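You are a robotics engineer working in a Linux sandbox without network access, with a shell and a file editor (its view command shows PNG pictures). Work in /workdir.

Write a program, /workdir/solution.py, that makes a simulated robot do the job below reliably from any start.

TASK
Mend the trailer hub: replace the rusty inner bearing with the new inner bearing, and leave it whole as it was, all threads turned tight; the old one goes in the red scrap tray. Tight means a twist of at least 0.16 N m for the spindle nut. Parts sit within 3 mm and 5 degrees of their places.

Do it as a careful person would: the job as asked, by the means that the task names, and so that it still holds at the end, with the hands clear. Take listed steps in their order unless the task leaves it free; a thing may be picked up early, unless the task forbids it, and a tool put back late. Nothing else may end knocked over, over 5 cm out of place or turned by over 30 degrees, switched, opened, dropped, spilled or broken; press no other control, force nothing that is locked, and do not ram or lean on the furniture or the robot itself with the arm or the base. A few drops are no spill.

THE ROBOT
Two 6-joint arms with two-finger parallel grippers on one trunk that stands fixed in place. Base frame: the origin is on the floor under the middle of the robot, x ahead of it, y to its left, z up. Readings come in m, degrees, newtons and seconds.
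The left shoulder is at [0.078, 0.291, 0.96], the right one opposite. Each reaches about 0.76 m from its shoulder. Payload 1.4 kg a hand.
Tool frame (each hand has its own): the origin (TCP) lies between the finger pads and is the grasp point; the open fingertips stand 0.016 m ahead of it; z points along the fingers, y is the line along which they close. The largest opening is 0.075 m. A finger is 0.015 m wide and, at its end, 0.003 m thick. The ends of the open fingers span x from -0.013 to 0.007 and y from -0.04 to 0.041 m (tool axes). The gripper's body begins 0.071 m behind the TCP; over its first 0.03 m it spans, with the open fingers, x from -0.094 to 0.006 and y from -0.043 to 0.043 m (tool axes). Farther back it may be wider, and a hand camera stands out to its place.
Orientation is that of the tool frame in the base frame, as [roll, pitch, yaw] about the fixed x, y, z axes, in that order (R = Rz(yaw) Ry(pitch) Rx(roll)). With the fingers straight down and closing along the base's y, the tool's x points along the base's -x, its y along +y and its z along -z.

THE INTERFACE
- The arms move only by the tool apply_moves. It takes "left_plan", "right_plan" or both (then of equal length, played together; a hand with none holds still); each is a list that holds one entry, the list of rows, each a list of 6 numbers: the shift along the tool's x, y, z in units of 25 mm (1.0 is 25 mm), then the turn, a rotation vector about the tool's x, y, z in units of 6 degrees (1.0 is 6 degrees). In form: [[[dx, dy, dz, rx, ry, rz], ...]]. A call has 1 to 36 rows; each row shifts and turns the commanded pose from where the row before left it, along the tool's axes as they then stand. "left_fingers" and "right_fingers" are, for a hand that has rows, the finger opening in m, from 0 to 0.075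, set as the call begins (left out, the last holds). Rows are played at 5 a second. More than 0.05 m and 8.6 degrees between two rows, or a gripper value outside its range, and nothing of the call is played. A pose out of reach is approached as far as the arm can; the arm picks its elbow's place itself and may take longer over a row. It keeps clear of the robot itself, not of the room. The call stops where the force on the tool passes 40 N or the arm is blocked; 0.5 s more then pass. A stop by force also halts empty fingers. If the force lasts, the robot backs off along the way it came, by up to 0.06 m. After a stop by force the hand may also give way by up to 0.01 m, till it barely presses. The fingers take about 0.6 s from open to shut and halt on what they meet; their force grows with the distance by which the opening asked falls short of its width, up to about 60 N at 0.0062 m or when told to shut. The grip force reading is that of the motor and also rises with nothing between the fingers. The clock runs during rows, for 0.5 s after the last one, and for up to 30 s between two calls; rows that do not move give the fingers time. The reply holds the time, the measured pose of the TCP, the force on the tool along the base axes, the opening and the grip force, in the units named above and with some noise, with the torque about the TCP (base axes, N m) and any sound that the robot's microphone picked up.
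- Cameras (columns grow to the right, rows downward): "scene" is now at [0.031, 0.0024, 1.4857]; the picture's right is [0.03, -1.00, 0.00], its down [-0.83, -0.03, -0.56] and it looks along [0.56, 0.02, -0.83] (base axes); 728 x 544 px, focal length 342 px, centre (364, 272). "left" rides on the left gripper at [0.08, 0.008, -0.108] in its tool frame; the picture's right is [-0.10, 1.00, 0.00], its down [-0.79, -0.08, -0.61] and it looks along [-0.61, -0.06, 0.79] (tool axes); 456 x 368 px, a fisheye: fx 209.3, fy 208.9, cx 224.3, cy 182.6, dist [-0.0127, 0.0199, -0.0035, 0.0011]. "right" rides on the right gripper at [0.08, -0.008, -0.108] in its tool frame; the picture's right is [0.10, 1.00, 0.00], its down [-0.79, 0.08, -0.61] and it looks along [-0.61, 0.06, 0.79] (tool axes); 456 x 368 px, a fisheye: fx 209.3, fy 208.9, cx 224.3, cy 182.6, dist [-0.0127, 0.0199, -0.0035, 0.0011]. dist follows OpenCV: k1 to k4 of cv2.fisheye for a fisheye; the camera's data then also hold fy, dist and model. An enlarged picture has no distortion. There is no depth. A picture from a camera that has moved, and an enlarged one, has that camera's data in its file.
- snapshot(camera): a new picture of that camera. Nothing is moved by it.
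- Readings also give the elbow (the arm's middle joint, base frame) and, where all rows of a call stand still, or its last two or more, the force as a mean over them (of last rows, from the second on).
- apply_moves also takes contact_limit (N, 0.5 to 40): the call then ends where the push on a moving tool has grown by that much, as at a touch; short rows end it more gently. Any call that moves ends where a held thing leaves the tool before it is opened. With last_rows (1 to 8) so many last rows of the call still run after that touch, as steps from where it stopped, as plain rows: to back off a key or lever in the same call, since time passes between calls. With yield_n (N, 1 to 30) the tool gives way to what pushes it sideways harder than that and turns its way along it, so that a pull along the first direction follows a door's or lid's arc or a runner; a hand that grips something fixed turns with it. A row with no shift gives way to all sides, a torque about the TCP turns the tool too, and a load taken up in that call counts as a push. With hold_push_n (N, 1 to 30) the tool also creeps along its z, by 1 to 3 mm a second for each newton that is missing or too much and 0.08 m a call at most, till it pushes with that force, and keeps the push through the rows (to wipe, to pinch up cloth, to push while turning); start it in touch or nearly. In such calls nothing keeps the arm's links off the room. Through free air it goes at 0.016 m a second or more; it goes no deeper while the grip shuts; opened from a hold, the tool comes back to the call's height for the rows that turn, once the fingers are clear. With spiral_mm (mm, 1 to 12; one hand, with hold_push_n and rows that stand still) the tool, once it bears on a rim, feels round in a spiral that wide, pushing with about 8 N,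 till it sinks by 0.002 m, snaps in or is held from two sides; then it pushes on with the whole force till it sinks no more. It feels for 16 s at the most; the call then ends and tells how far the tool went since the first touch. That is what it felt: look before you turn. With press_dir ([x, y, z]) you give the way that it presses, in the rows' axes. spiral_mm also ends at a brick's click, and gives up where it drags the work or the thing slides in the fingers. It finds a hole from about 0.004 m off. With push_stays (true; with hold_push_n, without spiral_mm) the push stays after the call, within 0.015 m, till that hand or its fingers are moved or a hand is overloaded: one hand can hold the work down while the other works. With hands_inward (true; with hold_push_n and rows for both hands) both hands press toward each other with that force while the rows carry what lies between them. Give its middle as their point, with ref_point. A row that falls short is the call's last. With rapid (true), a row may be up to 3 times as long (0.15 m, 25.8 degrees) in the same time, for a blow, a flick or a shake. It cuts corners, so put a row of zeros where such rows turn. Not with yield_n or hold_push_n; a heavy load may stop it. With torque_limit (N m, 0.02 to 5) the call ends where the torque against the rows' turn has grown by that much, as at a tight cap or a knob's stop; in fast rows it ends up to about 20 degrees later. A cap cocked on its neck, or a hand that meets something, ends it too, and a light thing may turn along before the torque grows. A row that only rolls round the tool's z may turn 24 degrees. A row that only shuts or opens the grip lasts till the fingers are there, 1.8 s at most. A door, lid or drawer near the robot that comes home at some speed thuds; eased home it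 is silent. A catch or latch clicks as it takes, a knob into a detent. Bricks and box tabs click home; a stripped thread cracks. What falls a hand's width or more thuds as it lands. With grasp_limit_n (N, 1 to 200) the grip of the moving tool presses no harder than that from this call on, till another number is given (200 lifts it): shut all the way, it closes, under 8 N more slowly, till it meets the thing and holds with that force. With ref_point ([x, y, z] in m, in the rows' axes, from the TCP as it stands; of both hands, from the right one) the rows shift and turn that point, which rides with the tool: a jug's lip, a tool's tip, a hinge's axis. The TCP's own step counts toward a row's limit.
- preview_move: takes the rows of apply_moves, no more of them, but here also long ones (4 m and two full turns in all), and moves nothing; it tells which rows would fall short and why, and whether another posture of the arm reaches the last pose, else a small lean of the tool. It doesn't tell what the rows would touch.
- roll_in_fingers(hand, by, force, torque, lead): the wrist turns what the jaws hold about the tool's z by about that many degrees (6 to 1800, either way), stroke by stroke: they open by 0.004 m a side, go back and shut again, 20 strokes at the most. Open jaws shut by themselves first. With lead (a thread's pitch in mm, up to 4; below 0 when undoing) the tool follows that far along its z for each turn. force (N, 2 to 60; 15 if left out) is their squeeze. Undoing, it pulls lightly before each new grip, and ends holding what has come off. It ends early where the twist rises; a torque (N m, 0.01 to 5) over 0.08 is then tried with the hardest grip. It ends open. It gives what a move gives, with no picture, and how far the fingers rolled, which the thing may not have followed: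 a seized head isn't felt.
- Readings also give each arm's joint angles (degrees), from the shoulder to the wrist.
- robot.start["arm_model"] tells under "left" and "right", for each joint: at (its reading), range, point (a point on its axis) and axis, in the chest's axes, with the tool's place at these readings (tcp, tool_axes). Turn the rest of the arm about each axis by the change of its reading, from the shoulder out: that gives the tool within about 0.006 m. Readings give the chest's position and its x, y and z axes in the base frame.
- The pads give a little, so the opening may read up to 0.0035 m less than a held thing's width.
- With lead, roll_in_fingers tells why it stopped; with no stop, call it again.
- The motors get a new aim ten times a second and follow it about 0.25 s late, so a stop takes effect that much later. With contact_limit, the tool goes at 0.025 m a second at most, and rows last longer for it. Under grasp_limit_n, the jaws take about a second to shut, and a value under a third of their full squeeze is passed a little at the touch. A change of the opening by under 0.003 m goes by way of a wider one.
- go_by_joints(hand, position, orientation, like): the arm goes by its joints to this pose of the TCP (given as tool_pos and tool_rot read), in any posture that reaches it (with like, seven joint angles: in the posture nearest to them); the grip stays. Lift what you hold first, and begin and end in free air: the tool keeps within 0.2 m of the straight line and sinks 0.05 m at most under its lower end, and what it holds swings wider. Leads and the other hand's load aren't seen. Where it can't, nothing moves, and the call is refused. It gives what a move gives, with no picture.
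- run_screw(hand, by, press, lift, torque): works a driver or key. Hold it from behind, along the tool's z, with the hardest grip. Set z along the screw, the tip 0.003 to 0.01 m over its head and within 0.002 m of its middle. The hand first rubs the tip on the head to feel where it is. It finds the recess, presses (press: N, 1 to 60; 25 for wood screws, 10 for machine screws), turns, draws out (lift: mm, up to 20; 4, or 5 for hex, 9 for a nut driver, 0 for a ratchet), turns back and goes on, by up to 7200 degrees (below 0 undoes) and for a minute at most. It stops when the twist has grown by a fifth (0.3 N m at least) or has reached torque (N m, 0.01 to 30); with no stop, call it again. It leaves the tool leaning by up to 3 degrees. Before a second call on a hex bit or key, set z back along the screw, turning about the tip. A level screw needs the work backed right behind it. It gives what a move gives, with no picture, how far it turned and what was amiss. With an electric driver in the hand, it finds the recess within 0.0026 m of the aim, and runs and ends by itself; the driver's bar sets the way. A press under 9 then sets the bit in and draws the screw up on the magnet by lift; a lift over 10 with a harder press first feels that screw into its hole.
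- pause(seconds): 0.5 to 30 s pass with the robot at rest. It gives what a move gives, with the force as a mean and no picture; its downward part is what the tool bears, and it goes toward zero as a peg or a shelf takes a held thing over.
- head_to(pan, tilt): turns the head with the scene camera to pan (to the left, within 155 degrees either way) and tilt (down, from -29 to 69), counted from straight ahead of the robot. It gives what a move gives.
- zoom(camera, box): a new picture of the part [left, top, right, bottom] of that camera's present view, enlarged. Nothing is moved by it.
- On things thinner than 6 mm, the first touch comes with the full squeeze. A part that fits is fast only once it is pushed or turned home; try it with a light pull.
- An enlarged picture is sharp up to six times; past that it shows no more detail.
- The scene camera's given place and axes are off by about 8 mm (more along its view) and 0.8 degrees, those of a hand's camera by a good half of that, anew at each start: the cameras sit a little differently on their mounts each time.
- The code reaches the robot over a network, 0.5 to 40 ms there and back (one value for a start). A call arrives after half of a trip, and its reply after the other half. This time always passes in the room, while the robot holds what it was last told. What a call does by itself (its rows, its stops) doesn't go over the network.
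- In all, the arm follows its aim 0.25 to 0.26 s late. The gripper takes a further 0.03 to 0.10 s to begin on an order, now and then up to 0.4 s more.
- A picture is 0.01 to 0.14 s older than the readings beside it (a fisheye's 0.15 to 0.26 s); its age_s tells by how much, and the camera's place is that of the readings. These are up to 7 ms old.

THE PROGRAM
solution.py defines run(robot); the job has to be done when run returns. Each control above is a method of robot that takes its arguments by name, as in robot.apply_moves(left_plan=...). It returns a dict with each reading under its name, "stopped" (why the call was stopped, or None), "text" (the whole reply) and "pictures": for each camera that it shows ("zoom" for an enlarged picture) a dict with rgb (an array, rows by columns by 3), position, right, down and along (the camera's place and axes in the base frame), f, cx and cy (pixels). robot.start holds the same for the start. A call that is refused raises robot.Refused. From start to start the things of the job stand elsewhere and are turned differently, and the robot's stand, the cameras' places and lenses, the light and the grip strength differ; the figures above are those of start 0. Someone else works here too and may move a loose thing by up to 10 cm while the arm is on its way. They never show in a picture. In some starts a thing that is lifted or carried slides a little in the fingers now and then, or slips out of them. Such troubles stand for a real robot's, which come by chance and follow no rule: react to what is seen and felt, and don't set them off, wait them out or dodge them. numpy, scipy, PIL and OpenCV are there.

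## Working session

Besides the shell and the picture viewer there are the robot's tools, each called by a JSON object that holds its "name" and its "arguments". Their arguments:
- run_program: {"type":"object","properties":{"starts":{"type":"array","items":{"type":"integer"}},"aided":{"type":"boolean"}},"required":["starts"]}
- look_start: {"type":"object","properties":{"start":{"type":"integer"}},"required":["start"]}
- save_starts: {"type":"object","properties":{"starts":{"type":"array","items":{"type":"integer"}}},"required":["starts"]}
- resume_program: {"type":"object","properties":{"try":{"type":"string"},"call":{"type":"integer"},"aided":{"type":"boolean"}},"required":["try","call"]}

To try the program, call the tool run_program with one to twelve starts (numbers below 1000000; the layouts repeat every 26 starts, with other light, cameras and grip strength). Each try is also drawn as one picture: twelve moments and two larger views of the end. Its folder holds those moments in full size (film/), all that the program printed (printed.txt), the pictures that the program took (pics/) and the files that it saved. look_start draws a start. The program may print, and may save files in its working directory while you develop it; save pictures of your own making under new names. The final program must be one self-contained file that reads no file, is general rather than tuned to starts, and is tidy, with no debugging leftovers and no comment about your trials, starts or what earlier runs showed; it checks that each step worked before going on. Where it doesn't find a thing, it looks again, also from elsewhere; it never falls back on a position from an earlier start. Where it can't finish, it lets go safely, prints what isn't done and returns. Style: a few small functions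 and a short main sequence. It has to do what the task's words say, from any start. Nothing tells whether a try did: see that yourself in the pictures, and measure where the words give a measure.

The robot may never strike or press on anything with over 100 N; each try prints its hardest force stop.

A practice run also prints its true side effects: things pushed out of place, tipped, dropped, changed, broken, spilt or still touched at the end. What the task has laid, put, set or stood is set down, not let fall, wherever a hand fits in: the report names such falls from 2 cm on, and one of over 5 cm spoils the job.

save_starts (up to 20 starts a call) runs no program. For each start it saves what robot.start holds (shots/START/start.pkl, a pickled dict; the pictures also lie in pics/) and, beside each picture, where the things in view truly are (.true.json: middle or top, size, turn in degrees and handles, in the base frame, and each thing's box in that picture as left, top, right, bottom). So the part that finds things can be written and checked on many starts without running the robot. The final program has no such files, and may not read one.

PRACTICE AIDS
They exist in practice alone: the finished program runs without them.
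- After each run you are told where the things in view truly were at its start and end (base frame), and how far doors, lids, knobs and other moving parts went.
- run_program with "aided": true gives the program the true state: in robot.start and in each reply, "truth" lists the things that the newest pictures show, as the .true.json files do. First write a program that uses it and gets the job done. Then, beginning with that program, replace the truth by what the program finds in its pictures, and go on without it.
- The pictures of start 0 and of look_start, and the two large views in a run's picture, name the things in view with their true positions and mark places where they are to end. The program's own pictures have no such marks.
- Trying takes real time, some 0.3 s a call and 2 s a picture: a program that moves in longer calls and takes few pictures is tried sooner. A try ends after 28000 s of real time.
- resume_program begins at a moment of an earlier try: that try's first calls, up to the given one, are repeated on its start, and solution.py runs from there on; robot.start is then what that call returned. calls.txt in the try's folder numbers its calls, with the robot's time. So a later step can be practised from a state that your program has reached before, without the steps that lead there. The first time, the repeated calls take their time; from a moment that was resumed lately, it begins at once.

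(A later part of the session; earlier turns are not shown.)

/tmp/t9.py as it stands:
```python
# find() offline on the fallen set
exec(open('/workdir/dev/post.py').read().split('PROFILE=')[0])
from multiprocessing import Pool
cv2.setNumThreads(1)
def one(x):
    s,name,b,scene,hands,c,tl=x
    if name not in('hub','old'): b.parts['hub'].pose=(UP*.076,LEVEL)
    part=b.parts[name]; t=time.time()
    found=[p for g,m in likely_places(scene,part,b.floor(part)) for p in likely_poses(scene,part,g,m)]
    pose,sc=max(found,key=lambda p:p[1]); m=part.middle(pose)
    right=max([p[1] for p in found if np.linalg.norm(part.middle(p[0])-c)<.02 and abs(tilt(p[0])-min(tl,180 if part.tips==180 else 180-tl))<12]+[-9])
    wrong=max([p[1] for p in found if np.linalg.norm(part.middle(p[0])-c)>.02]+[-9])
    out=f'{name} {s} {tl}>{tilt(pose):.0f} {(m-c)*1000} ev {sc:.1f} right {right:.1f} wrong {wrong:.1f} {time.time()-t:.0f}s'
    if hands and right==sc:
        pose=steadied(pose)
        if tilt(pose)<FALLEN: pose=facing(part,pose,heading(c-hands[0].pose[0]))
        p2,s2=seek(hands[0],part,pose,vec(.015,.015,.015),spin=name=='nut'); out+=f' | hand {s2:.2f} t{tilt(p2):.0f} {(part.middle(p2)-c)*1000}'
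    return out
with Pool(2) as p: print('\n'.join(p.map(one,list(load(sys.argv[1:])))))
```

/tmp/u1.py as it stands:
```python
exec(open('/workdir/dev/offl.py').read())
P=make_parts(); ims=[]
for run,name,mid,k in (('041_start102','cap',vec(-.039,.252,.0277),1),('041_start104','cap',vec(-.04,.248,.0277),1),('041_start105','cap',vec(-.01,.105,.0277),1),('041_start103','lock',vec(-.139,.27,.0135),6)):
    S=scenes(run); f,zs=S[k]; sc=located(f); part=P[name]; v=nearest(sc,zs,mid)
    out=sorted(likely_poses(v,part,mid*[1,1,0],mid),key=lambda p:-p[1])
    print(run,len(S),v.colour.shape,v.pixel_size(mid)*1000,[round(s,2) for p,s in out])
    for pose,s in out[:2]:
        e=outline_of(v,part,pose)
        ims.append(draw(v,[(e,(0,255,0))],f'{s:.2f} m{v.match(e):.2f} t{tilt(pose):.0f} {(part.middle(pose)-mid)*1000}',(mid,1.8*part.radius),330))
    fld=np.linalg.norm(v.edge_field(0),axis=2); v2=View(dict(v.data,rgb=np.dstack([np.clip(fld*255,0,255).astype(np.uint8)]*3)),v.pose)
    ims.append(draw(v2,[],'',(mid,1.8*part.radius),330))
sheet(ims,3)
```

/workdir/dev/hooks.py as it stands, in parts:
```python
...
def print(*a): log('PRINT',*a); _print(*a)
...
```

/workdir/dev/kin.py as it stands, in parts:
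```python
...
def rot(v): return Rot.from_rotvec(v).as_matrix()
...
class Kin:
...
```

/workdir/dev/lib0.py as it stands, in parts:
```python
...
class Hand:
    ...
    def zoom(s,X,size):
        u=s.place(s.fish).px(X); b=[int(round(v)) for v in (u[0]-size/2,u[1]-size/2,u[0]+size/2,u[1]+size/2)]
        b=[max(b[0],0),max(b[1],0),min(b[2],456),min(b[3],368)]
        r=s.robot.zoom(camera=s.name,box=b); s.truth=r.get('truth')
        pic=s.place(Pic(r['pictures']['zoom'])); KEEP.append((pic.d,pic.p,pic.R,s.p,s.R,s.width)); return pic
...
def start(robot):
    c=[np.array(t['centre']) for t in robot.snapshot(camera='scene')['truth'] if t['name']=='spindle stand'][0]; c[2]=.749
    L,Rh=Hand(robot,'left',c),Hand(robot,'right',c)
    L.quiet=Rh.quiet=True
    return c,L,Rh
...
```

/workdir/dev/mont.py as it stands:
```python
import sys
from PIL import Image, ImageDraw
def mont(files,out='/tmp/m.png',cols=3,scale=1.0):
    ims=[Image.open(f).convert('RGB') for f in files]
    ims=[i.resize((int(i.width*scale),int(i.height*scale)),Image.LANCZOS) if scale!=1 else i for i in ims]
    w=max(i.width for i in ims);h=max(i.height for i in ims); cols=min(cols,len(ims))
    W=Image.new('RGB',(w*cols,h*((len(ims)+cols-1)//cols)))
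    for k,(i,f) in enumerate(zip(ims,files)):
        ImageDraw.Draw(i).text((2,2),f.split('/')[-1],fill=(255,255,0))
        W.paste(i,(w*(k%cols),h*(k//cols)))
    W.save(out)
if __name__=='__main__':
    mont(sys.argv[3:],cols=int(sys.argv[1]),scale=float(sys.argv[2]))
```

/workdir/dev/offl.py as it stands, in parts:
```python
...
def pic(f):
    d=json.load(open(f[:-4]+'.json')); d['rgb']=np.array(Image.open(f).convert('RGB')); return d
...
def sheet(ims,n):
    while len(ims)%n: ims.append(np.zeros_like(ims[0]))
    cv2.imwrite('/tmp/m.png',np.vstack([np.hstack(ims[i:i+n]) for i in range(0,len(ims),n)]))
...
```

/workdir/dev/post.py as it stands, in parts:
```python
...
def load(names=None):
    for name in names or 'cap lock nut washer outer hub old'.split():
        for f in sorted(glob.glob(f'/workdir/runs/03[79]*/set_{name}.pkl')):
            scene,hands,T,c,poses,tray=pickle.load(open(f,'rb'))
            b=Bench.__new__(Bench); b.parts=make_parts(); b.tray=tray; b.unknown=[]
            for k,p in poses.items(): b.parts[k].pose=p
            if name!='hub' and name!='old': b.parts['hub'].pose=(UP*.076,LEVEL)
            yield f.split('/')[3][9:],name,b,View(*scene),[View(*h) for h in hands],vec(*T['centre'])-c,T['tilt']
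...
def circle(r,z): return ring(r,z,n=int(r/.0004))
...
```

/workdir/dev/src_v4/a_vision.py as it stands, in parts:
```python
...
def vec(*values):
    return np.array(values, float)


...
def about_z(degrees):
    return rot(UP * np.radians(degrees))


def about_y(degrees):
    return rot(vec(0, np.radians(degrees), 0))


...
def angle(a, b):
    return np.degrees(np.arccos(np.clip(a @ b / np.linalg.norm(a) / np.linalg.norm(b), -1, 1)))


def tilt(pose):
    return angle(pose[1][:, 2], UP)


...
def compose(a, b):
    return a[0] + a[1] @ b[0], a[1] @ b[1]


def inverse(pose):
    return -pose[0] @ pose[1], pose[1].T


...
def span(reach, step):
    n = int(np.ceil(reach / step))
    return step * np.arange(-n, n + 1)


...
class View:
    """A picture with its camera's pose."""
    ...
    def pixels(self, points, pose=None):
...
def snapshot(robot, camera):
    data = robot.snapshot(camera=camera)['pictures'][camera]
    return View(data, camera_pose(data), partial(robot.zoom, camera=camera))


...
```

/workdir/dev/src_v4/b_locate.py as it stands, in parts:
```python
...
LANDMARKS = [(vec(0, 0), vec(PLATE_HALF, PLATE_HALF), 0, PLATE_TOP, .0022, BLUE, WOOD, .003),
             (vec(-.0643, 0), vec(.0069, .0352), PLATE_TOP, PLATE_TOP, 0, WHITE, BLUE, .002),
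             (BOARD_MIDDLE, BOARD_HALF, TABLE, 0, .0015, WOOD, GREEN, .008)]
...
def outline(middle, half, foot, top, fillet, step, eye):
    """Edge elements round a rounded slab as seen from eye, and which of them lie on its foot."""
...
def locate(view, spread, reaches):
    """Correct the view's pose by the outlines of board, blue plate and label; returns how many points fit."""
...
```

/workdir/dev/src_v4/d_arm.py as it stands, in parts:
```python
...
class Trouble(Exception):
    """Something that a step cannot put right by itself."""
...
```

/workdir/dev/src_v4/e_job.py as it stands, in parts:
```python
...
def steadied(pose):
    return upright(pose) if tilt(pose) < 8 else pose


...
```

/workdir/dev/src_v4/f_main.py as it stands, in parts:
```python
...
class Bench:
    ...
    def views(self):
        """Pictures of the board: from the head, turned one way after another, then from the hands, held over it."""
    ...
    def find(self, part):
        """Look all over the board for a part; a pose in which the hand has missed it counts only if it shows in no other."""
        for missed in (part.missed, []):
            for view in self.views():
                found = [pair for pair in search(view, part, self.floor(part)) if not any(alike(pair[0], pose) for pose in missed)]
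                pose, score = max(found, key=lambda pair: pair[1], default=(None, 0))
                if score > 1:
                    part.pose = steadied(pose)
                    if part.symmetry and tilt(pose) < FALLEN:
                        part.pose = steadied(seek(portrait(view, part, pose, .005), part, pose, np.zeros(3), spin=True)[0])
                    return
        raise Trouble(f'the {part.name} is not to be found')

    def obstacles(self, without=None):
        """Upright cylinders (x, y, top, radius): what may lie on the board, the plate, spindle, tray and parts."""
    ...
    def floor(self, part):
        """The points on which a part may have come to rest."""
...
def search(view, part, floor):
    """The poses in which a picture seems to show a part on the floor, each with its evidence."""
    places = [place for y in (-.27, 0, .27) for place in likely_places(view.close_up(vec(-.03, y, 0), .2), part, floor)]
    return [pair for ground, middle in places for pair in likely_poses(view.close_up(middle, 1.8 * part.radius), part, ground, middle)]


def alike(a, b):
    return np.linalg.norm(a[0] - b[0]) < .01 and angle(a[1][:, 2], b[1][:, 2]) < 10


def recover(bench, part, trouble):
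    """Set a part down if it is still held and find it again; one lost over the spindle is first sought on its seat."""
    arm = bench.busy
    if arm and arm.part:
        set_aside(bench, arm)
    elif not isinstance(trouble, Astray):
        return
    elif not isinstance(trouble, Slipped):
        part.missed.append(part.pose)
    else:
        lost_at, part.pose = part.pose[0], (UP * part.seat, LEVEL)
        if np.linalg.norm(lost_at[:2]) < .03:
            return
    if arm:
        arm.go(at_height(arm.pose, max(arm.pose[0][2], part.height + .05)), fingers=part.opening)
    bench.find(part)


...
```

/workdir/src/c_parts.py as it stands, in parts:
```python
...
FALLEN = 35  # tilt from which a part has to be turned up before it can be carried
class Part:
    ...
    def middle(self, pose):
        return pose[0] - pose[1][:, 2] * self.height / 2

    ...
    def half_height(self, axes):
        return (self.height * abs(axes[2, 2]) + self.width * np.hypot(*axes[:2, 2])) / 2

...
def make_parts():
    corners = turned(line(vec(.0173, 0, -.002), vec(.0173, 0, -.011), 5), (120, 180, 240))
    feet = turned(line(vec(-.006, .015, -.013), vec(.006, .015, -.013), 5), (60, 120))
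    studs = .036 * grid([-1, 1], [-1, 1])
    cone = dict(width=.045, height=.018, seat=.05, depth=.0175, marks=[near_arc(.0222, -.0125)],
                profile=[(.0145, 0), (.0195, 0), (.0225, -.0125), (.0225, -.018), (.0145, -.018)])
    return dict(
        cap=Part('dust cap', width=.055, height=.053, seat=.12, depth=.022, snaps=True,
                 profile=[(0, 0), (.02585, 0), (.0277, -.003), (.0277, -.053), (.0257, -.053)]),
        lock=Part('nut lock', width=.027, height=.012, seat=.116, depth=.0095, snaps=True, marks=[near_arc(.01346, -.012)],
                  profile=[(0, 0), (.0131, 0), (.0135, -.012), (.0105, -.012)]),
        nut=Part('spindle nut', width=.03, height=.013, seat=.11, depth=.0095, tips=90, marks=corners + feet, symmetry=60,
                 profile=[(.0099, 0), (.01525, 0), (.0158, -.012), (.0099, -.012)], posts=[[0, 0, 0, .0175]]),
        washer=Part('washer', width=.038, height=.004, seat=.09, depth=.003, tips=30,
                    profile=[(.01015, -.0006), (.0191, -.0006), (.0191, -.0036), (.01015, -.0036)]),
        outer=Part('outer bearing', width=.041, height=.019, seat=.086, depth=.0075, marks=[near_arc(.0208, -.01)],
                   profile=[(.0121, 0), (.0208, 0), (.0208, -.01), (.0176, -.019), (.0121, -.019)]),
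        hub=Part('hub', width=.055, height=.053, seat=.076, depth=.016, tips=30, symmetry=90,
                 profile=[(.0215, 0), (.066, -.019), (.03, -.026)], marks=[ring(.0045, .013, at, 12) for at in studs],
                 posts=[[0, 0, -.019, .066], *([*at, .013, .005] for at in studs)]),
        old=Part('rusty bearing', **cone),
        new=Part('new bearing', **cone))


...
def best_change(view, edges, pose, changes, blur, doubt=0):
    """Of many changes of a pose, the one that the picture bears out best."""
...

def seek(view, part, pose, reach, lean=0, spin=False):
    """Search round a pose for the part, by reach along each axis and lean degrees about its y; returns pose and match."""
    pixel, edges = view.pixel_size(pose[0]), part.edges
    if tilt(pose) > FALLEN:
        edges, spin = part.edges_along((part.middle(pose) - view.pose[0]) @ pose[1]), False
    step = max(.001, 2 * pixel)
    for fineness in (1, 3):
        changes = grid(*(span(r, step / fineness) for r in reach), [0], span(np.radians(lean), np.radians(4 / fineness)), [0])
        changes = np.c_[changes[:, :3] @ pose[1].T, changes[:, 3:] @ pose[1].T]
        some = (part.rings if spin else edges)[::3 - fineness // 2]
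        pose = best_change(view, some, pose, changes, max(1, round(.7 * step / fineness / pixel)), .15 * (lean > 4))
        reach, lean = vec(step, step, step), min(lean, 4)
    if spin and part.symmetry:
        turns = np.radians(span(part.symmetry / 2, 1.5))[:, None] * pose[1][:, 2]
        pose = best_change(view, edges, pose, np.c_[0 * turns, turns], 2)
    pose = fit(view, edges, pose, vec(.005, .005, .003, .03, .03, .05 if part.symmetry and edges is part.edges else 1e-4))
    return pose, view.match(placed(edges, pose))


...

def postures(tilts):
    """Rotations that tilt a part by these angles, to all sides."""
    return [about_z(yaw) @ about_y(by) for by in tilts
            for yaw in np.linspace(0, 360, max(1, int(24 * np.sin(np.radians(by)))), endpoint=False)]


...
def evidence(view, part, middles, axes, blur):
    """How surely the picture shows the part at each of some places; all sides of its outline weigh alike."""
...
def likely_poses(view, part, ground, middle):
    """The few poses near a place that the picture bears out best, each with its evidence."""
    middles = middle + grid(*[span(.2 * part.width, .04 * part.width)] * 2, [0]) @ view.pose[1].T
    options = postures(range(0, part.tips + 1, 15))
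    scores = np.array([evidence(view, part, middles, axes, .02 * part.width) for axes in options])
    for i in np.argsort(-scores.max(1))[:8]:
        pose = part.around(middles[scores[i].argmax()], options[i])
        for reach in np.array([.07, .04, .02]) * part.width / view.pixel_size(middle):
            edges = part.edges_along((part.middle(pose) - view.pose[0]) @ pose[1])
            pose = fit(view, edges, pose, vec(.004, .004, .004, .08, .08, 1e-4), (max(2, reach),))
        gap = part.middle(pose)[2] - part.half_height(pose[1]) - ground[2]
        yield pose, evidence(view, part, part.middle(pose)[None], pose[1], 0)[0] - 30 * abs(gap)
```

View /tmp/m.png

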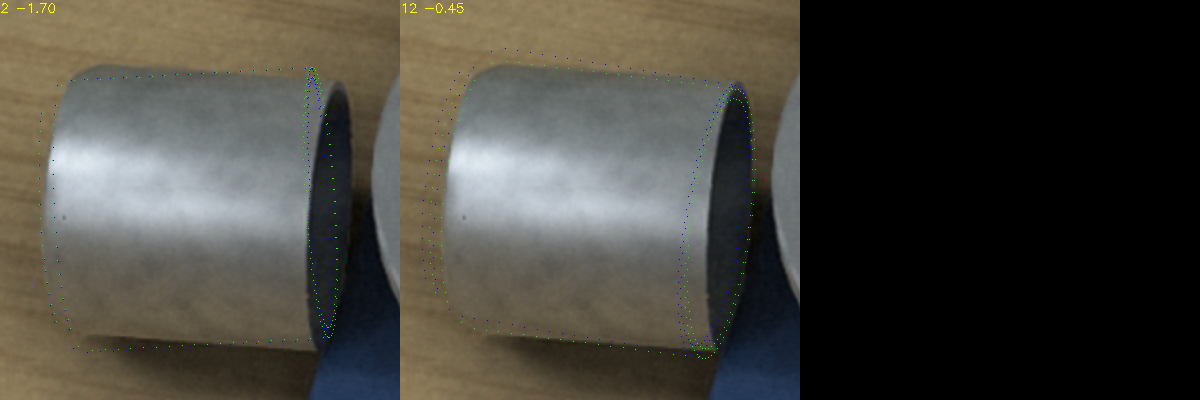

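```bash
cd /workdir; python3 - <<'E'
s=open('src/c_parts.py').read()
s=s.replace('''def postures(tilts):
    """Rotations that tilt a part by these angles, to all sides."""
    return [about_z(yaw) @ about_y(by) for by in tilts
            for yaw in np.linspace(0, 360, max(1, int(24 * np.sin(np.radians(by)))), endpoint=False)]
''','''def postures(tilts, sides=24):
    """Rotations that tilt a part by these angles, to all sides."""
    return [about_z(yaw) @ about_y(by) for by in tilts
            for yaw in np.linspace(0, 360, max(1, int(sides * np.sin(np.radians(by)))), endpoint=False)]
''')
s=s.replace("options = postures(range(0, part.tips + 1, 15))","options = postures(by for by in range(0, part.tips + 1, 15) if by != 90) + postures([90] * (part.tips >= 90), 72)")
s=s.replace("np.argsort(-scores.max(1))[:8]","np.argsort(-scores.max(1))[:12]")
s=s.replace("(.0277, -.053), (.0257, -.053)]","(.0277, -.053), (.0262, -.053)]")
open('src/c_parts.py','w').write(s)
E
python3 /tmp/u1.py | sed 's/np.float64//g'; time python3 /tmp/t9.py | sed 's/\[ */[/g; s/  */ /g' | cut -c1-120
```

```text
041_start102 10 (544, 728, 3) 0.36136693558521804 [(3.36), (3.36), (3.36), (3.36), (0.61), (0.6), (0.52), (-0.29), (-0.38), (-0.76), (-1.66), (-2.03)]
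041_start104 13 (544, 728, 3) 0.4171418750895909 [(2.93), (2.93), (2.92), (0.68), (0.65), (0.3), (-0.11), (-0.19), (-0.3), (-1.42), (-1.58), (-1.83)]
041_start105 7 (544, 728, 3) 0.4129056034035002 [(2.43), (2.42), (1.29), (1.24), (-0.51), (-0.54), (-1.16), (-1.25), (-1.3), (-1.32), (-1.55), (-1.56)]
041_start103 13 (544, 728, 3) 0.3892696712091472 [(1.55), (1.27), (1.21), (0.98), (0.94), (0.91), (0.16), (-0.24), (-0.55), (-0.96), (-0.97), (-1.27)]
cap 19 180>1 [1.4 0.5 -1. ] ev 4.1 right 2.9 wrong 0.1 7s
cap 20 52>90 [-0.8 -8.3 -13.1] ev -0.4 right -1.2 wrong -1.3 8s
cap 21 90>90 [0.4 4.1 -7.4] ev 3.0 right 3.0 wrong -0.2 7s | hand 0.63 t90 [-0.1 0.4 -1.8]
cap 22 180>179 [2.6 3.5 -5.8] ev 4.8 right 4.8 wrong 2.2 8s | hand 0.66 t179 [1.8 0.1 -0.7]
cap 23 180>179 [3.8 4. -7.8] ev 4.8 right 4.8 wrong 1.9 9s | hand 0.67 t179 [1.7 -0.3 -1.1]
cap 24 180>180 [3. 3.9 -7.3] ev 4.8 right 4.8 wrong 2.5 12s | hand 0.67 t179 [1.2 -0.3 -0.5]
cap 25 90>89 [-1.2 1.5 -7. ] ev 1.7 right 1.7 wrong -0.1 7s | hand 0.65 t89 [1. -0.3 -1.2]
cap 28 180>179 [2. 3.5 -6. ] ev 5.0 right 5.0 wrong 1.7 7s | hand 0.66 t179 [1.1 -0.4 -0.9]
cap 29 90>90 [1.4 4.1 -4.8] ev 2.7 right 2.7 wrong -0.6 10s | hand 0.40 t90 [2.8 2. -3.1]
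lock 19 0>4 [1.3 1.8 -4.7] ev 3.0 right 3.0 wrong 2.4 3s | hand 0.79 t1 [0.8 0.4 -0.9]
lock 20 0>1 [0.3 2.2 -3.6] ev 3.4 right 3.4 wrong 2.6 2s | hand 0.75 t1 [0.3 0.4 -0.9]
lock 21 90>90 [0. 6.2 -8.2] ev 2.6 right 2.6 wrong -1.1 2s | hand 0.68 t90 [3.3 4.8 -6.9]
lock 22 180>178 [-2.9 0.9 0.4] ev 3.9 right 3.9 wrong -0.3 2s | hand 0.75 t179 [-0.1 0.3 -0. ]
lock 23 180>179 [-0.1 1. -4. ] ev 4.5 right 4.5 wrong -0.3 2s | hand 0.78 t179 [1.3 -0.5 -1.2]
lock 24 0>1 [-1.5 1.2 -0.5] ev 1.9 right 1.9 wrong -0.4 2s | hand 0.43 t2 [4.9 0.9 -4.3]
lock 25 180>179 [0.5 1.4 -3.8] ev 2.6 right 2.6 wrong 0.8 2s | hand 0.69 t179 [1.6 -0.4 -1.3]
lock 28 0>3 [-0.2 0.8 -1.9] ev 3.2 right 3.2 wrong 0.2 3s | hand 0.81 t1 [0.9 -1.2 -1.7]
lock 29 90>91 [27.4 12.3 -40.5] ev 2.3 right 1.9 wrong 2.3 3s
nut 19 0>0 [-2.1 0.6 1.5] ev 3.1 right 3.1 wrong 1.0 4s | hand 0.71 t1 [-0.2 -0.5 0.7]
nut 21 0>1 [-3.7 -0.5 0.7] ev 3.2 right 3.2 wrong 0.5 5s | hand 0.72 t1 [0.6 -0.3 0.6]
nut 22 180>90 [-43.2 -121.7 20.4] ev -0.4 right -9.0 wrong -0.4 4s
nut 23 90>88 [-6. -194.1 11.6] ev -0.1 right -9.0 wrong -0.1 4s
nut 24 0>1 [-1.8 0.2 -0. ] ev 2.9 right 2.9 wrong 0.4 5s | hand 0.69 t1 [-0.2 -0.1 0.8]
nut 25 90>92 [-3.7 -0.5 2.1] ev 1.9 right 1.9 wrong 1.1 4s | hand 0.56 t91 [-1.1 -0.4 1.7]
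nut 28 0>1 [-2.5 -0.3 2.7] ev 3.0 right 3.0 wrong 0.0 6s | hand 0.68 t1 [0.2 -0.7 0.3]
nut 29 90>15 [85.3 42.7 -63.1] ev 1.0 right -9.0 wrong 1.0 6s
washer 19 180>5 [-1.9 -0.4 -1.8] ev 3.8 right 3.8 wrong 1.0 3s | hand 0.82 t0 [0.6 -1. -0.6]
washer 21 15>17 [-2.6 0.4 -1.6] ev 4.1 right 4.1 wrong 0.9 3s | hand 0.83 t15 [0.5 0.2 -0.8]
washer 22 15>18 [-1.7 0.4 -2. ] ev 3.9 right 3.9 wrong 0.8 3s | hand 0.82 t16 [1.2 -0.5 -0.6]
washer 23 0>5 [-2.2 -0.4 -0.9] ev 3.5 right 3.5 wrong 0.7 3s | hand 0.82 t0 [0.7 -0.8 -0.6]
washer 24 14>17 [-3.9 -0. 0.5] ev 4.2 right 4.2 wrong -0.5 2s | hand 0.82 t15 [-0. -0.2 -0.2]
washer 25 0>4 [-1.2 0.8 -3.9] ev 4.3 right 4.3 wrong 1.0 2s | hand 0.85 t0 [0.4 -0.3 -0.3]
washer 28 14>16 [-2.6 -0.5 -0.1] ev 4.5 right 4.5 wrong 1.0 2s | hand 0.81 t15 [0.2 -1. -0.2]
washer 29 0>4 [-5.7 -0.8 2.5] ev 4.0 right 4.0 wrong 1.2 2s | hand 0.85 t0 [0.9 -0.2 -0.4]
outer 19 98>153 [112.2 94.2 -3.8] ev 1.1 right -9.0 wrong 1.1 5s
outer 21 7>7 [-0.4 1.3 -2.8] ev 2.1 right 2.1 wrong 1.2 6s | hand 0.54 t6 [0.7 0.2 0.1]
outer 22 0>0 [-0.8 2.1 -4.5] ev 3.7 right 3.7 wrong 1.7 9s | hand 0.70 t0 [0.7 -0.9 -0.2]
outer 23 180>12 [-84.5 -25.4 -53.1] ev 1.5 right -9.0 wrong 1.5 6s
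outer 24 0>1 [-0.6 1.2 -2.1] ev 2.1 right 2.1 wrong 1.3 7s | hand 0.55 t0 [0.6 0.1 0.5]
outer 25 24>7 [-34.9 -15.5 -26.5] ev 1.4 right -9.0 wrong 1.4 6s
outer 28 23>14 [-26.7 -12.4 -19.7] ev 1.8 right -9.0 wrong 1.8 6s
outer 29 112>112 [2.6 1.9 -7.5] ev 1.8 right 1.8 wrong 1.0 6s | hand 0.62 t112 [0.2 -0.3 1.1]
hub 19 39>30 [31.2 1. -65. ] ev -0.3 right -9.0 wrong -0.3 3s
hub 22 20>16 [-3. 1. -2.7] ev 0.8 right 0.8 wrong -1.0 3s | hand 0.25 t16 [-6. 1.3 2.6]
old 22 180>178 [-1.4 0.3 -1.2] ev 4.0 right 4.0 wrong 0.6 8s | hand 0.63 t179 [-0.3 -0.3 0.8]
real	2m2.374s
user	3m42.925s
sys	0m10.127s
```

```bash
cd /workdir; grep -n -A14 "248.4 NOTE" runs/041_start103/log.txt | cut -c1-190; sed -n 1,40p dev/kin.py
```

```text
163: 248.4 NOTE feel True nut lock [-4.1 -0.3 2.2] [0.6 -1.6 -0.3] w 0.0258
164- 252.2 #317 l 15r [-140.2 152.1 61.2] y104 t[-13.1 51.3] lag [1.8 -1.1 0.3] F [0.2 1. 1.2] Tz -0.03 w 0.0258 50.7 
165- 252.2  see nut l 0.68 [-147.6 152.4 62.9] y102 t[-13.4 51.3] | err [-1.6 12.4 2.9] y5 t113 | look [-7.1 0.4 1.5] [-0. 1.1 -0. ]
166- 253.1 #320 l 1r [-144.9 154.4 62.5] y102 t[-13.6 51.6] lag [1. -1. 0.9] F [-2.8 0.5 1.1] Tz 0.01 w 0.0258 51.3 
167- 253.1  see nut l 0.66 [-145.8 153.8 62.6] y101 t[-13.5 51.6] | err [-1.8 12.8 2.6] y5 t112 | look [-0.9 -0.6 0.3] [-0.1 0.2 -0.1]
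168- 254.0 #323 l 1r [-147.3 153.4 56.8] y102 t[-13.5 51.6] lag [-0.5 -1.4 1.1] F [2.8 -0.3 -0.5] Tz 0.0 w 0.0258 51.0 
169- 254.8 #324 l 1r [-146.8 153.5 51. ] y102 t[-13.5 51.5] lag [-0. -1.2 1.3] F [1.5 0.4 -0.9] Tz -0.03 w 0.0258 51.6 
170- 255.5 #325 l 1r [-147.1 153.8 45.4] y102 t[-13.5 51.5] lag [-0.3 -0.9 1.7] F [-0.5 -0.5 1. ] Tz 0.0 w 0.0258 51.4 
171- 256.2  ODD apply_moves {'the left forearm leant on something, up to 13 N': ''}
172- 256.2 #326 l 1r [-147.4 153.8 45.2] y101 t[-13.7 51.6] lag [-0.5 -1. 7.5] F [-2.2 0.9 3.2] Tz -0.01 w 0.0258 50.4 
173- 256.2  see nut l 0.68 [-148.4 150.8 32.3] y98 t[-13.9 51.8] | err [-2.4 8.8 -10.7] y5 t112 | look [-0.7 -3.1 -13.3] [0.3 1.3 -0.3]
174- 257.6  ODD apply_moves {'the left forearm leant on something, up to 13 N': ''}
175- 257.6 #329 l 3r [-148.3 151. 38.1] y99 t[-13.7 51.7] lag [-0.6 -0.7 -1.2] F [2.8 -1.2 -0.2] Tz 0.0 w 0.0258 50.9 
176- 258.5 #330 l 1r [-148.2 151. 38.9] y99 t[-13.8 51.7] lag [-0.4 -0.7 -0.4] F [0.7 0.2 -0.7] Tz 0.02 w 0.0449 0.1 
177- 259.2 #331 l 1r [-147.9 151.8 73.1] y-79 t[12.1 -46.6] lag [-0.6 -0.2 -0.6] F [-0.5 0. -1.6] Tz 0.0 w 0.0449 0.0 
import numpy as np
from scipy.spatial.transform import Rotation as Rot
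def rot(v): return Rot.from_rotvec(v).as_matrix()
def rotvec(R): return Rot.from_matrix(R).as_rotvec()
J=[0,1,3,4,5,6]
class Kin:
    def __init__(s, start, hand):
        m=start['arm_model'][hand]
        s.at=np.radians(np.array(m['at'])[J]); s.range=np.radians(np.array(m['range'])[J])
        C=np.array(start['chest axes']).T; c=np.array(start['chest position'])
        s.pt=np.array(m['point'])[J]@C.T+c; s.ax=np.array(m['axis'])[J]@C.T
        s.ax/=np.linalg.norm(s.ax,axis=1)[:,None]
        s.tcp=C@np.array(m['tcp'])+c; s.R=Rot.from_matrix(C@np.array(m['tool_axes']).T).as_matrix()
    def fk(s,q):
        R=np.eye(3); t=np.zeros(3); P=[];A=[]
        for p,a,d in zip(s.pt,s.ax,q-s.at):
            P.append(R@p+t); A.append(R@a)
            r=rot(a*d); t=t+R@(p-r@p); R=R@r
        p=R@s.tcp+t; P=np.array(P);A=np.array(A)
        return p,R@s.R,np.vstack([np.cross(A,p-P).T,A.T])
    def ik(s,p,R,q=None):
        q=(s.at if q is None else q).copy()
        for i in range(100):
            pp,RR,Jm=s.fk(q); e=np.r_[p-pp,rotvec(R@RR.T)]
            if np.abs(e).max()<1e-5: break
            W=np.diag([1,1,1,.3,.3,.3]); A=W@Jm
            dq=np.linalg.solve(A.T@A+1e-5*np.eye(6),A.T@W@e)
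            q=np.clip(q+dq*min(1,.3/np.abs(dq).max()),s.range[:,0],s.range[:,1])
        return q,np.linalg.norm(e[:3])+.3*np.linalg.norm(e[3:])
DOWN=np.diag([-1.,1,-1])
def ori(yaw,tilt=0):
    "fingers down, leaning away from the camera side by tilt"
    return rot([0,0,np.radians(yaw)])@rot([0,-np.radians(tilt),0])@DOWN
```

```bash
cd /workdir; python3 - <<'E'
s=open('src/c_parts.py').read()
s=s.replace('''    if spin and part.symmetry:
        turns = np.radians(span(part.symmetry / 2, 1.5))[:, None] * pose[1][:, 2]
        pose = best_change(view, edges, pose, np.c_[0 * turns, turns], 2)
''','''    if spin and part.symmetry:
        pose = spun(view, part, pose)
''')
s=s.replace('''def seek(view''','''def spun(view, part, pose):
    """The pose turned about the part's axis, so that its corners or studs are where the picture shows them."""
    turns = np.radians(span(part.symmetry / 2, 1.5))[:, None] * pose[1][:, 2]
    return best_change(view, part.edges, pose, np.c_[0 * turns, turns], 2)


def seek(view''')
s=s.replace('''        gap = part.middle(pose)[2] - part.half_height(pose[1]) - ground[2]
        yield pose, evidence(view, part, part.middle(pose)[None], pose[1], 0)[0] - 30 * abs(gap)
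''','''        if part.symmetry and tilt(pose) < FALLEN:
            pose = spun(view, part, pose)
        gap = part.middle(pose)[2] - part.half_height(pose[1]) - ground[2]
        misses = sum(np.linalg.norm(pose[0] - p) < .015 and angle(pose[1][:, 2], axes[:, 2]) < 20 for p, axes in part.missed)
        yield pose, evidence(view, part, part.middle(pose)[None], pose[1], 0)[0] - 30 * abs(gap) - misses
''')
s=s.replace('''"""The few poses near a place that the picture bears out best, each with its evidence."""''','''"""The few poses near a place that the picture bears out best, with their evidence; it is less where the hand has missed."""''')
open('src/c_parts.py','w').write(s)
s=open('src/f_main.py').read()
a=s.index('        """Look all over the board for a part; a pose'); b=s.index("        raise Trouble(f'the {part.name} is not to be found')")
s=s[:a]+'''        """Look all over the board for a part; the more views that takes, the less evidence will do."""
        found = []
        for count, view in enumerate(self.views()):
            found += search(view, part, self.floor(part))
            pose, score = max(found, key=lambda pair: pair[1], default=(None, -np.inf))
            if score > 2 - .4 * count:
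                part.pose = steadied(pose)
                return
'''+s[b:]
a=s.index('def alike'); b=s.index('def recover')
s=s[:a]+s[b:]
open('src/f_main.py','w').write(s)
E
sed -n 324,329p runs/041_start103/calls.txt
cat > solution.py <<'E'
def run(robot):
    r=robot.start
    print({k:v for k,v in r.items() if k.startswith('left')})
    robot.head_to(pan=25,tilt=62)
    robot.snapshot(camera='scene')
    robot.zoom(camera='scene',box=[200,100,560,400])
    robot.snapshot(camera='right')
E
```

```text
324 254.8 s apply_moves
325 255.5 s apply_moves
326 256.2 s apply_moves
327 256.2 s snapshot
328 256.3 s zoom
329 257.6 s apply_moves
```

{"name": "resume_program", "arguments": {"try": "041_start103", "call": 326}}

```text
start 103: the program ran to its end; ended at 257 s after 4 calls; force stops 0; side effects: hb lock is still touched; hb nut is still touched; picture: runs/042_start103/film.png
truly, at the start (base frame, m): new inner bearing middle [0.527, -0.067, 0.758], turned 104.0 degrees; four stud aluminum hub middle [0.54, 0.165, 0.805], turned -90.0 degrees; tall dust cap middle [0.54, 0.165, 0.843], turned -90.0 degrees; scrap top [0.435, -0.125, 0.753], turned -90.0 degrees; red scrap tray middle [0.435, -0.125, 0.761], turned -90.0 degrees
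truly, at the end (base frame, m): new inner bearing middle [0.527, -0.067, 0.758], turned 104.0 degrees; four stud aluminum hub middle [0.54, 0.164, 0.805], turned -84.0 degrees; small outer bearing middle [0.54, 0.164, 0.825], turned -84.0 degrees; red nut lock middle [0.394, 0.307, 0.786], turned 5.0 degrees; tall dust cap middle [0.502, 0.443, 0.776], turned 167.0 degrees; scrap top [0.435, -0.125, 0.753], turned -90.0 degrees; hub job board middle [0.505, 0.165, 0.748], turned -90.0 degrees; spindle stand middle [0.54, 0.165, 0.805], turned -90.0 degrees; red scrap tray middle [0.435, -0.125, 0.761], turned -90.0 degrees
{'left_tool_pos': [0.4016, 0.3059, 0.807], 'left_tool_rot': [-171.1, -43.8, 100.9], 'left_wrist_force': [-1.6, 0.6, 3.7], 'left_wrist_torque': [0.05, 0.13, 0.01], 'left_width': 0.0258, 'left_grasp_force': 51.0, 'left_joint angles': [18.5, 59.0, 0.0, 78.3, 76.1, 121.3, -47.4], 'left_elbow': [0.2929, 0.222, 1.0962], "left joints allow a turn about the tool's z of": [70.0, -170.0]}
```

```bash
cd /workdir; python3 dev/mont.py 2 0.8 $(ls runs/042_start103/pics/*.png | tail -3)
```

```text
(no output)
```

View /tmp/m.png

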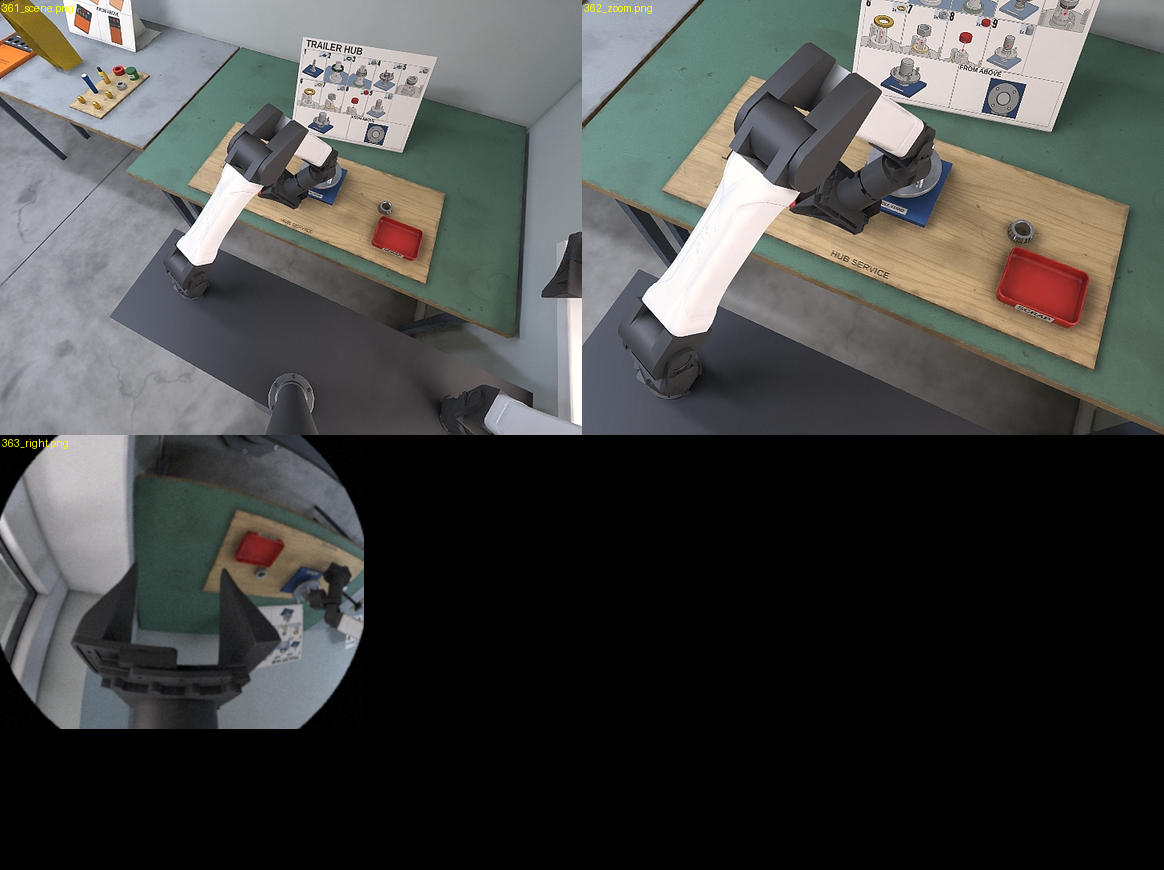

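```bash
cd /workdir; cat > /tmp/u3.py <<'E'
import pickle,glob
exec(open('/workdir/dev/kin.py').read())
np.set_printoptions(precision=3,suppress=True)
st=pickle.load(open(sorted(glob.glob('/workdir/shots/*/start.pkl'))[0],'rb'))
K=Kin(st,'left')
def pts(q):
    R=np.eye(3); t=np.zeros(3); P=[];A=[]
    for p,a,d in zip(K.pt,K.ax,q-K.at):
        P.append(R@p+t); A.append(R@a); r=rot(a*d); t=t+R@(p-r@p); R=R@r
    return np.array(P),np.array(A),R@K.tcp+t,R@K.R
q=np.radians(np.array([18.5, 59.0, 0.0, 78.3, 76.1, 121.3, -47.4])[J])
P,A,tcp,R=pts(q); print(tcp); print(P); print(A); print('tool frame',(P-tcp)@R); print('nut top',(np.array([.54,.165,.853])-tcp)@R); print(np.degrees(K.range))
E
python3 /tmp/u3.py
```

```text
[0.401 0.306 0.807]
[[0.06  0.3   0.919]
 [0.079 0.294 0.96 ]
 [0.293 0.222 1.096]
 [0.493 0.155 0.957]
 [0.486 0.158 0.873]
 [0.444 0.191 0.87 ]]
[[ 0.     0.    -1.   ]
 [ 0.317  0.948  0.   ]
 [ 0.317  0.948 -0.   ]
 [ 0.317  0.948 -0.   ]
 [ 0.792 -0.265 -0.55 ]
 [ 0.281 -0.642  0.713]]
tool frame [[ 0.12  -0.339  0.012]
 [ 0.141 -0.327 -0.027]
 [ 0.155 -0.159 -0.23 ]
 [-0.016  0.026 -0.23 ]
 [-0.071  0.029 -0.166]
 [-0.044 -0.    -0.131]]
nut top [-0.087  0.085 -0.163]
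[[-148.  173.]
 [ -88.  118.]
 [   2.  175.]
 [ -88.   88.]
 [   2.  178.]
 [-118.  118.]]
```

```bash
cd /workdir; sed -n '178,215p' runs/041_start103/log.txt | grep -v FAILED.*FAILED | cut -c1-175; echo ...; grep -n "see\|look" runs/041_start103/log.txt | awk -F: '$1>215' | sed 's/.*\(^[0-9]*: *[0-9.]*\)/\1/; s/ t\[[^]]*\]//' | cut -c1-150 | head -50
```

```text
 262.9 #332 l 16r [-283.8 302.7 241.3] y1 t[0. -0.2] lag [1.4 0.2 -1.2] F [0. 0.8 0.5] Tz -0.01 w 0.075 0.1 
 264.0 NOTE find nut lock [-150.7 158.2 -5.3] y180 t[1.2 0.4] true (array([-151., 156., 12.]), -12.0, 180)
 264.0 === TURN left nut lock [-150.7 158.2 -5.3] y180 t[1.2 0.4] tilt 179 pick [-150.9 158.2 -5.3] y180 t[-0. 0.] yY 90 -> ('[-143.3 274.9 13.4] y124 t[-31.8 47. ]', 'tilt 98
 276.7 #361 l 1r [-284.3 302.6 239.6] y-179 t[-26. -0.1] lag [1.3 0.1 -1.2] F [0.8 -0.3 0.2] Tz 0.03 w 0.075 0.0 
 279.1 #362 l 9r [-152.4 156.8 22.6] y179 t[-0.1 -0.1] lag [-0.2 -1.2 0.9] F [0.7 1.2 1. ] Tz -0.02 w 0.0449 0.1 
 279.1  look FAILED [0. 0. 0.] [0. 0. 0.]
 279.1  see nut l 0.53 [-155. 148.3 -23. ] y-180 t[0.2 -1.6] | err [-4. -7.7 -35. ] y-12 t180 | look FAILED [0. 0. 0.] [0. 0. 0.]
 280.5 #365 l 3r [-154.1 150.5 -10.7] y-180 t[0.2 -1.6] lag [0.7 1. 1.7] F [0.2 1.3 2. ] Tz 0.01 w 0.0449 0.0 
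 280.5  look FAILED [0. 0. 0.] [0. 0. 0.]
 280.5  see nut l 0.74 [-152.7 148.7 -25.1] y180 t[-0.5 -3.2] | err [-1.7 -7.3 -37.1] y-12 t180 | look FAILED [0. 0. 0.] [0. 0. 0.]
 281.4 #368 l 1r [-153.7 147.2 -21. ] y180 t[-0.7 -3.1] lag [-0.2 -0.6 0.8] F [-1. -0.8 2. ] Tz 0.03 w 0.0449 0.1 
 282.1 #369 l 1r [-151.7 147. -24.4] y180 t[-0.2 -3.3] lag [1.6 -0.7 2.3] F [-1.2 -0.9 4.6] Tz 0.05 w 0.0449 0.1 
 282.1  look FAILED [0. 0. 0.] [0. 0. 0.]
 282.1  see nut l 0.71 [-153. 150.8 -25.3] y180 t[-0.6 -3.2] | err [-2. -5.2 -37.3] y-12 t180 | look FAILED [0. 0. 0.] [0. 0. 0.]
 283.0 #372 l 1r [-150.8 148.3 -24.2] y180 t[-0.1 -3.4] lag [3.2 -1.6 3. ] F [-2.5 -1.9 4.7] Tz 0.03 w 0.0447 0.0 
 283.0  look FAILED [0. 0. 0.] [0. 0. 0.]
 283.0  see nut l 0.71 [-150.9 151. -25.5] y180 t[-0.6 -3.2] | err [0.1 -5. -37.5] y-12 t180 | look FAILED [0. 0. 0.] [0. 0. 0.]
 283.8 #375 l 1r [-149.4 150.6 -24.3] y-180 t[0.1 -3.3] lag [4.5 -0.9 3.6] F [-3.5 -2.4 5.4] Tz 0.05 w 0.0447 0.0 
 283.8  look FAILED [0. 0. 0.] [0. 0. 0.]
 283.8  see nut l 0.73 [-153.8 151.7 -25.1] y180 t[-0.8 -3.2] | err [-2.8 -4.3 -37.1] y-12 t180 | look FAILED [0. 0. 0.] [0. 0. 0.]
 284.7 #378 l 1r [-149.4 150.5 -24.1] y180 t[-0.1 -3.3] lag [7.1 -1.6 4.2] F [0.9 -1.1 1.5] Tz 0.0 w 0.0447 0.1 
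 284.7  look FAILED [0. 0. 0.] [0. 0. 0.]
 284.7  see nut l 0.70 [-151.1 150.9 -25.3] y180 t[-0.6 -3.3] | err [-0.1 -5.1 -37.3] y-12 t180 | look FAILED [0. 0. 0.] [0. 0. 0.]
 285.5 #381 l 1r [-149.8 150.4 -24.2] y180 t[0. -3.3] lag [7.6 -1.9 4.7] F [1.7 0.3 2.4] Tz -0.02 w 0.0449 0.0 
 287.0 #382 l 1r [-150. 150.4 -24.7] y180 t[-0.1 -3.2] lag [7.4 -2. 4.3] F [0.9 0.1 1.9] Tz -0.04 w 0.0256 51.2 {'grasp_limit_n': 55}
 288.5 #383 l 5r [-157.2 151.2 -17.3] y180 t[-1.7 -3.1] lag [0.7 -1.2 -0.1] F [0.6 0. -0.8] Tz -0.02 w 0.0256 50.7 
 288.5  look FAILED [0. 0. 0.] [0. 0. 0.]
 288.5  see nut l 0.68 [-157.6 151. -18.4] y180 t[-1.9 -3. ] | err [0.4 -5. -36.4] y-12 t178 | look FAILED [0. 0. 0.] [0. 0. 0.]
 293.0 #386 l 19r [-143.3 275.4 35.7] y126 t[-32.1 46.8] lag [0.8 -0.7 0.3] F [-3. 0.5 0.6] Tz 0.02 w 0.0256 51.4 
 293.0  see nut l 0.71 [-143.7 276.7 35.1] y122 t[-32.8 46.3] | err [-4.7 3.7 -11.9] y-114 t98 | look [-0.2 1.4 -1.3] [-0.5 0.5 0.7]
 293.9 #389 l 1r [-144.2 277.1 29.6] y121 t[-32.8 46.3] lag [0.4 -0.3 0.8] F [0. -0.5 0.6] Tz 0.0 w 0.0256 51.3 
 294.6 #390 l 1r [-144.3 276.6 23.3] y121 t[-32.8 46.3] lag [0.3 -0.8 0.5] F [-0.8 -0.4 1. ] Tz -0.02 w 0.0256 51.4 
 295.3 #391 l 1r [-143.7 276.8 17.9] y120 t[-32.8 46.3] lag [0.9 -0.6 1.1] F [-1. -0.2 0.2] Tz -0.01 w 0.0256 51.3 
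 296.1 #392 l 1r [-143.7 276.7 11.7] y121 t[-32.8 46.3] lag [0.9 -0.7 0.9] F [-0.6 0.3 0.4] Tz -0.01 w 0.0256 51.2 
 296.8 #393 l 1r [-144. 276.6 10.3] y120 t[-32.8 46.3] lag [0.6 -0.8 0.2] F [-1.6 0.7 0.3] Tz -0.01 w 0.0256 51.3 
 296.8  see nut l 0.68 [-143.9 276.9 10.4] y120 t[-32.7 46.4] | err [-4.9 3.9 -11.6] y-114 t98 | look [0.1 0.3 0.2] [0. 0. -0.1]
 297.7 #396 l 1r [-143.7 276.9 10.3] y121 t[-32.8 46.3] lag [0.8 -0.8 1.2] F [-1. 0.1 0.5] Tz 0.01 w 0.0256 50.8 
 298.6 #397 l 1r [-143.8 277.1 10.2] y121 t[-32.8 46.3] lag [0.7 -0.6 1.1] F [-1.3 -0.1 1.4] Tz 0.0 w 0.0445 0.1 
...
224: 364.8  see nut l 0.11 [-76.6 27. 16.1] y180 | err [62.4 -243. -3.9] y-144 t90 | look [-3.8 -7.8 6.8] [-0.1 1.6 0.4]
240: 495.7  look [-3.8 -5.4 -10.9] [-0.8 2.4 3.6]
242: 496.9  look [1.5 0.9 1. ] [-0.4 -0. 0.4]
251: 529.3  see nut l 0.71 [-142.4 274.6 15.2] y129 | err [-3.4 4.6 -4.8] y-144 t90 | look [0.7 6.3 1.6] [1.4 -1.1 1. ]
253: 530.5  see nut l 0.74 [-142.2 274.4 13.2] y-137 | err [-3.2 4.4 -6.8] y-144 t90 | look [-0.4 -1.4 -2.9] [1. -0.4 -0.1]
256: 532.1  see nut l 0.74 [-143.5 275.9 14.3] y140 | err [-4.5 5.9 -5.7] y-144 t90 | look [-0.2 -0.1 0.1] [-0.1 -0.1 0. ]
258: 533.0  see nut l 0.72 [-142.3 274.4 13.9] y133 | err [-3.3 4.4 -6.1] y-144 t90 | look [1.2 -1.5 -0.5] [-0.2 0.1 -0.2]
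260: 533.8  see nut l 0.80 [-143.5 276.2 14.6] y-86 | err [-4.5 6.2 -5.4] y-144 t90 | look [-0.1 0.3 -0. ] [-0. -0. 0.]
262: 534.7  see nut l 0.78 [-142.2 274.5 13. ] y129 | err [-3.2 4.5 -7. ] y-144 t90 | look [0. -0.4 -1. ] [0.2 -0.1 -0.1]
265: 537.8  see nut l 0.69 [-143.3 274.5 24.7] y-75 | err [-3.3 4.5 -6.3] y-145 t90 | look [-0.3 0.9 0.4] [-0.2 0.1 0.1]
267: 543.5  see nut l 0.59 [-143.4 -50.5 39.3] y-112 | err [0.6 24.5 11.3] y81 t18 | look [-3.9 -1.9 1.1] [-1. 0.5 -2.8]
270: 544.4  see nut l 0.56 [-141.8 -50.6 38.6] y-111 | err [0.2 23.4 10.6] y82 t17 | look [-0.6 -0.3 0.2] [-0.1 0.1 -0.4]
276: 547.4  see nut l 0.57 [-139.7 -47.5 25. ] y-111 | err [1.3 23.5 10. ] y81 t15 | look [0.9 -0. -0.3] [-0. -0.1 -0. ]
286: 572.2  see nut l 0.73 [-144.4 -74.8 9. ] y-73 | err [-1.4 -0.8 -3. ] y82 t0 | look [4.2 -17.7 -1.1] [-3.8 -0.4 1.7]
288: 573.4  see nut l 0.70 [-143.6 -75.8 9.7] y-73 | err [-0.6 -1.8 -2.3] y82 t0 | look [1.7 -0.6 -0. ] [-0.6 0.7 0.3]
291: 575.0  see nut l 0.69 [-143.4 -75.8 11. ] y-73 | err [-0.4 -1.8 -1. ] y82 t0 | look [1.7 1.7 1.6] [-0.3 0.2 0.3]
294: 578.1  see nut l 0.71 [-141.9 -75.4 20.7] y-73 | err [0.1 -1.4 -2.3] y82 t0 | look [-0.9 -0.4 -2. ] [0.2 0.2 -0.1]
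296: 581.9  look FAILED [0. 0. 0.] [0. 0. 0.]
297: 581.9  see nut l 0.66 [-129.4 254.5 33.5] y20 | err [4.6 -16.5 -4.5] y175 t4 | look FAILED [0. 0. 0.] [0. 0. 0.]
303: 585.7  look FAILED [0. 0. 0.] [0. 0. 0.]
304: 585.7  see nut l 0.67 [-129.4 254. 9.5] y20 | err [4.6 -17. -4.5] y175 t4 | look FAILED [0. 0. 0.] [0. 0. 0.]
307: 587.8  look FAILED [0. 0. 0.] [0. 0. 0.]
308: 587.8  see nut l 0.46 [-127.8 253.2 7. ] y20 | err [6.2 -17.8 -5. ] y175 t0 | look FAILED [0. 0. 0.] [0. 0. 0.]
```

```bash
cd /workdir; cat > /tmp/u4.py <<'E'
exec(open('/workdir/dev/offl.py').read())
R=pickle.load(open('/workdir/runs/041_start103/rec.pkl','rb'))
fs=sorted(glob.glob('/workdir/runs/041_start103/pics/*_left.png'),key=lambda f:int(f.split('/')[-1].split('_')[0]))
J=[json.load(open(f[:-4]+'.json')) for f in fs]
ims=[]
for r in R:
    if r['n'] not in (328,364,367,380,385,388,766,769,773,776,779,780,782,783) and r['n']<765: continue
    i=int(np.argmin([np.linalg.norm(vec(*j['position'])-r['data']['position']) for j in J])); d=pic(fs[i])
    txt=f"{r['n']} {fs[i][-12:]}"
    for spread,reaches in (((.003,.012),(12,5,2)),((.01,.04),(30,15,6,2)),((.02,.1),(40,20,10,5,2))):
        v=View(d,r['cam']); n=locate(v,np.repeat(spread,3),reaches)
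        p=compose(v.pose,compose(inverse(r['cam']),r['out'][0]))
        txt+=f" | {n} {(p[0]-r['out'][0][0])*1000}"
        if reaches[0]==30:
            e=np.vstack([outline(*l[:5],l[7],v.pose[0])[0] for l in LANDMARKS]); im=np.ascontiguousarray(d['rgb'][...,::-1])
            for q in v.pixels(e[:,0]): cv2.circle(im,tuple(int(x) for x in q),1,(0,255,0),-1)
            cv2.putText(im,str(r['n']),(0,14),0,.5,(0,255,255)); ims.append(im)
    print(txt,'err was',(r['out'][0][0]-r['true'][0])*1000)
sheet([ims[k] for k in (0,1,3,5,-3,-1)],3)
E
python3 /tmp/u4.py | sed 's/\[ */[/g; s/  */ /g'
```

```text
328 357_left.png | 85 [-0.1 -1.1 -0.9] | 92 [-0.9 -3.1 -3.9] | 91 [-0.2 -3.1 -3. ] err was [-2.4 8.8 -10.7]
364 394_left.png | 18 [3.8 4.7 6. ] | 110 [5.5 13.4 22. ] | 109 [5.6 14.1 21.9] err was [-4. -7.7 -35. ]
367 397_left.png | 9 [0.6 0.7 3.9] | 89 [4.1 7.6 24.8] | 89 [3.9 6.9 25. ] err was [-1.7 -7.3 -37.1]
380 410_left.png | 3 [0.1 -0.1 0.7] | 69 [4.7 5. 24.6] | 67 [4. 4.6 25. ] err was [-0.1 -5.1 -37.3]
385 415_left.png | 13 [0.3 0.5 3.2] | 93 [5.2 6.8 23.4] | 92 [4.8 6.7 23.6] err was [0.4 -5. -36.4]
388 418_left.png | 115 [0.7 0.7 0.9] | 114 [1.1 1. 1.4] | 114 [1.1 1. 1.5] err was [-4.7 3.7 -11.9]
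767 806_left.png | 139 [-0. -0. -0.] | 139 [0. -0.1 -0. ] | 140 [0. -0. -0.] err was [0.1 -1.4 -2.3]
770 809_left.png | 32 [-1.8 0.1 -4.5] | 98 [-3.8 17.6 3.2] | 100 [-3.9 17.7 3.1] err was [4.6 -16.5 -4.5]
777 816_left.png | 35 [-1.1 -0.7 -5.1] | 86 [-3.4 19.9 1.8] | 84 [-3.4 20.3 1.6] err was [4.6 -17. -4.5]
781 821_left.png | 31 [-1.1 -0.7 -5.4] | 74 [-3.8 20.2 2. ] | 74 [-3.7 20.7 1.9] err was [6.2 -17.8 -5. ]
```

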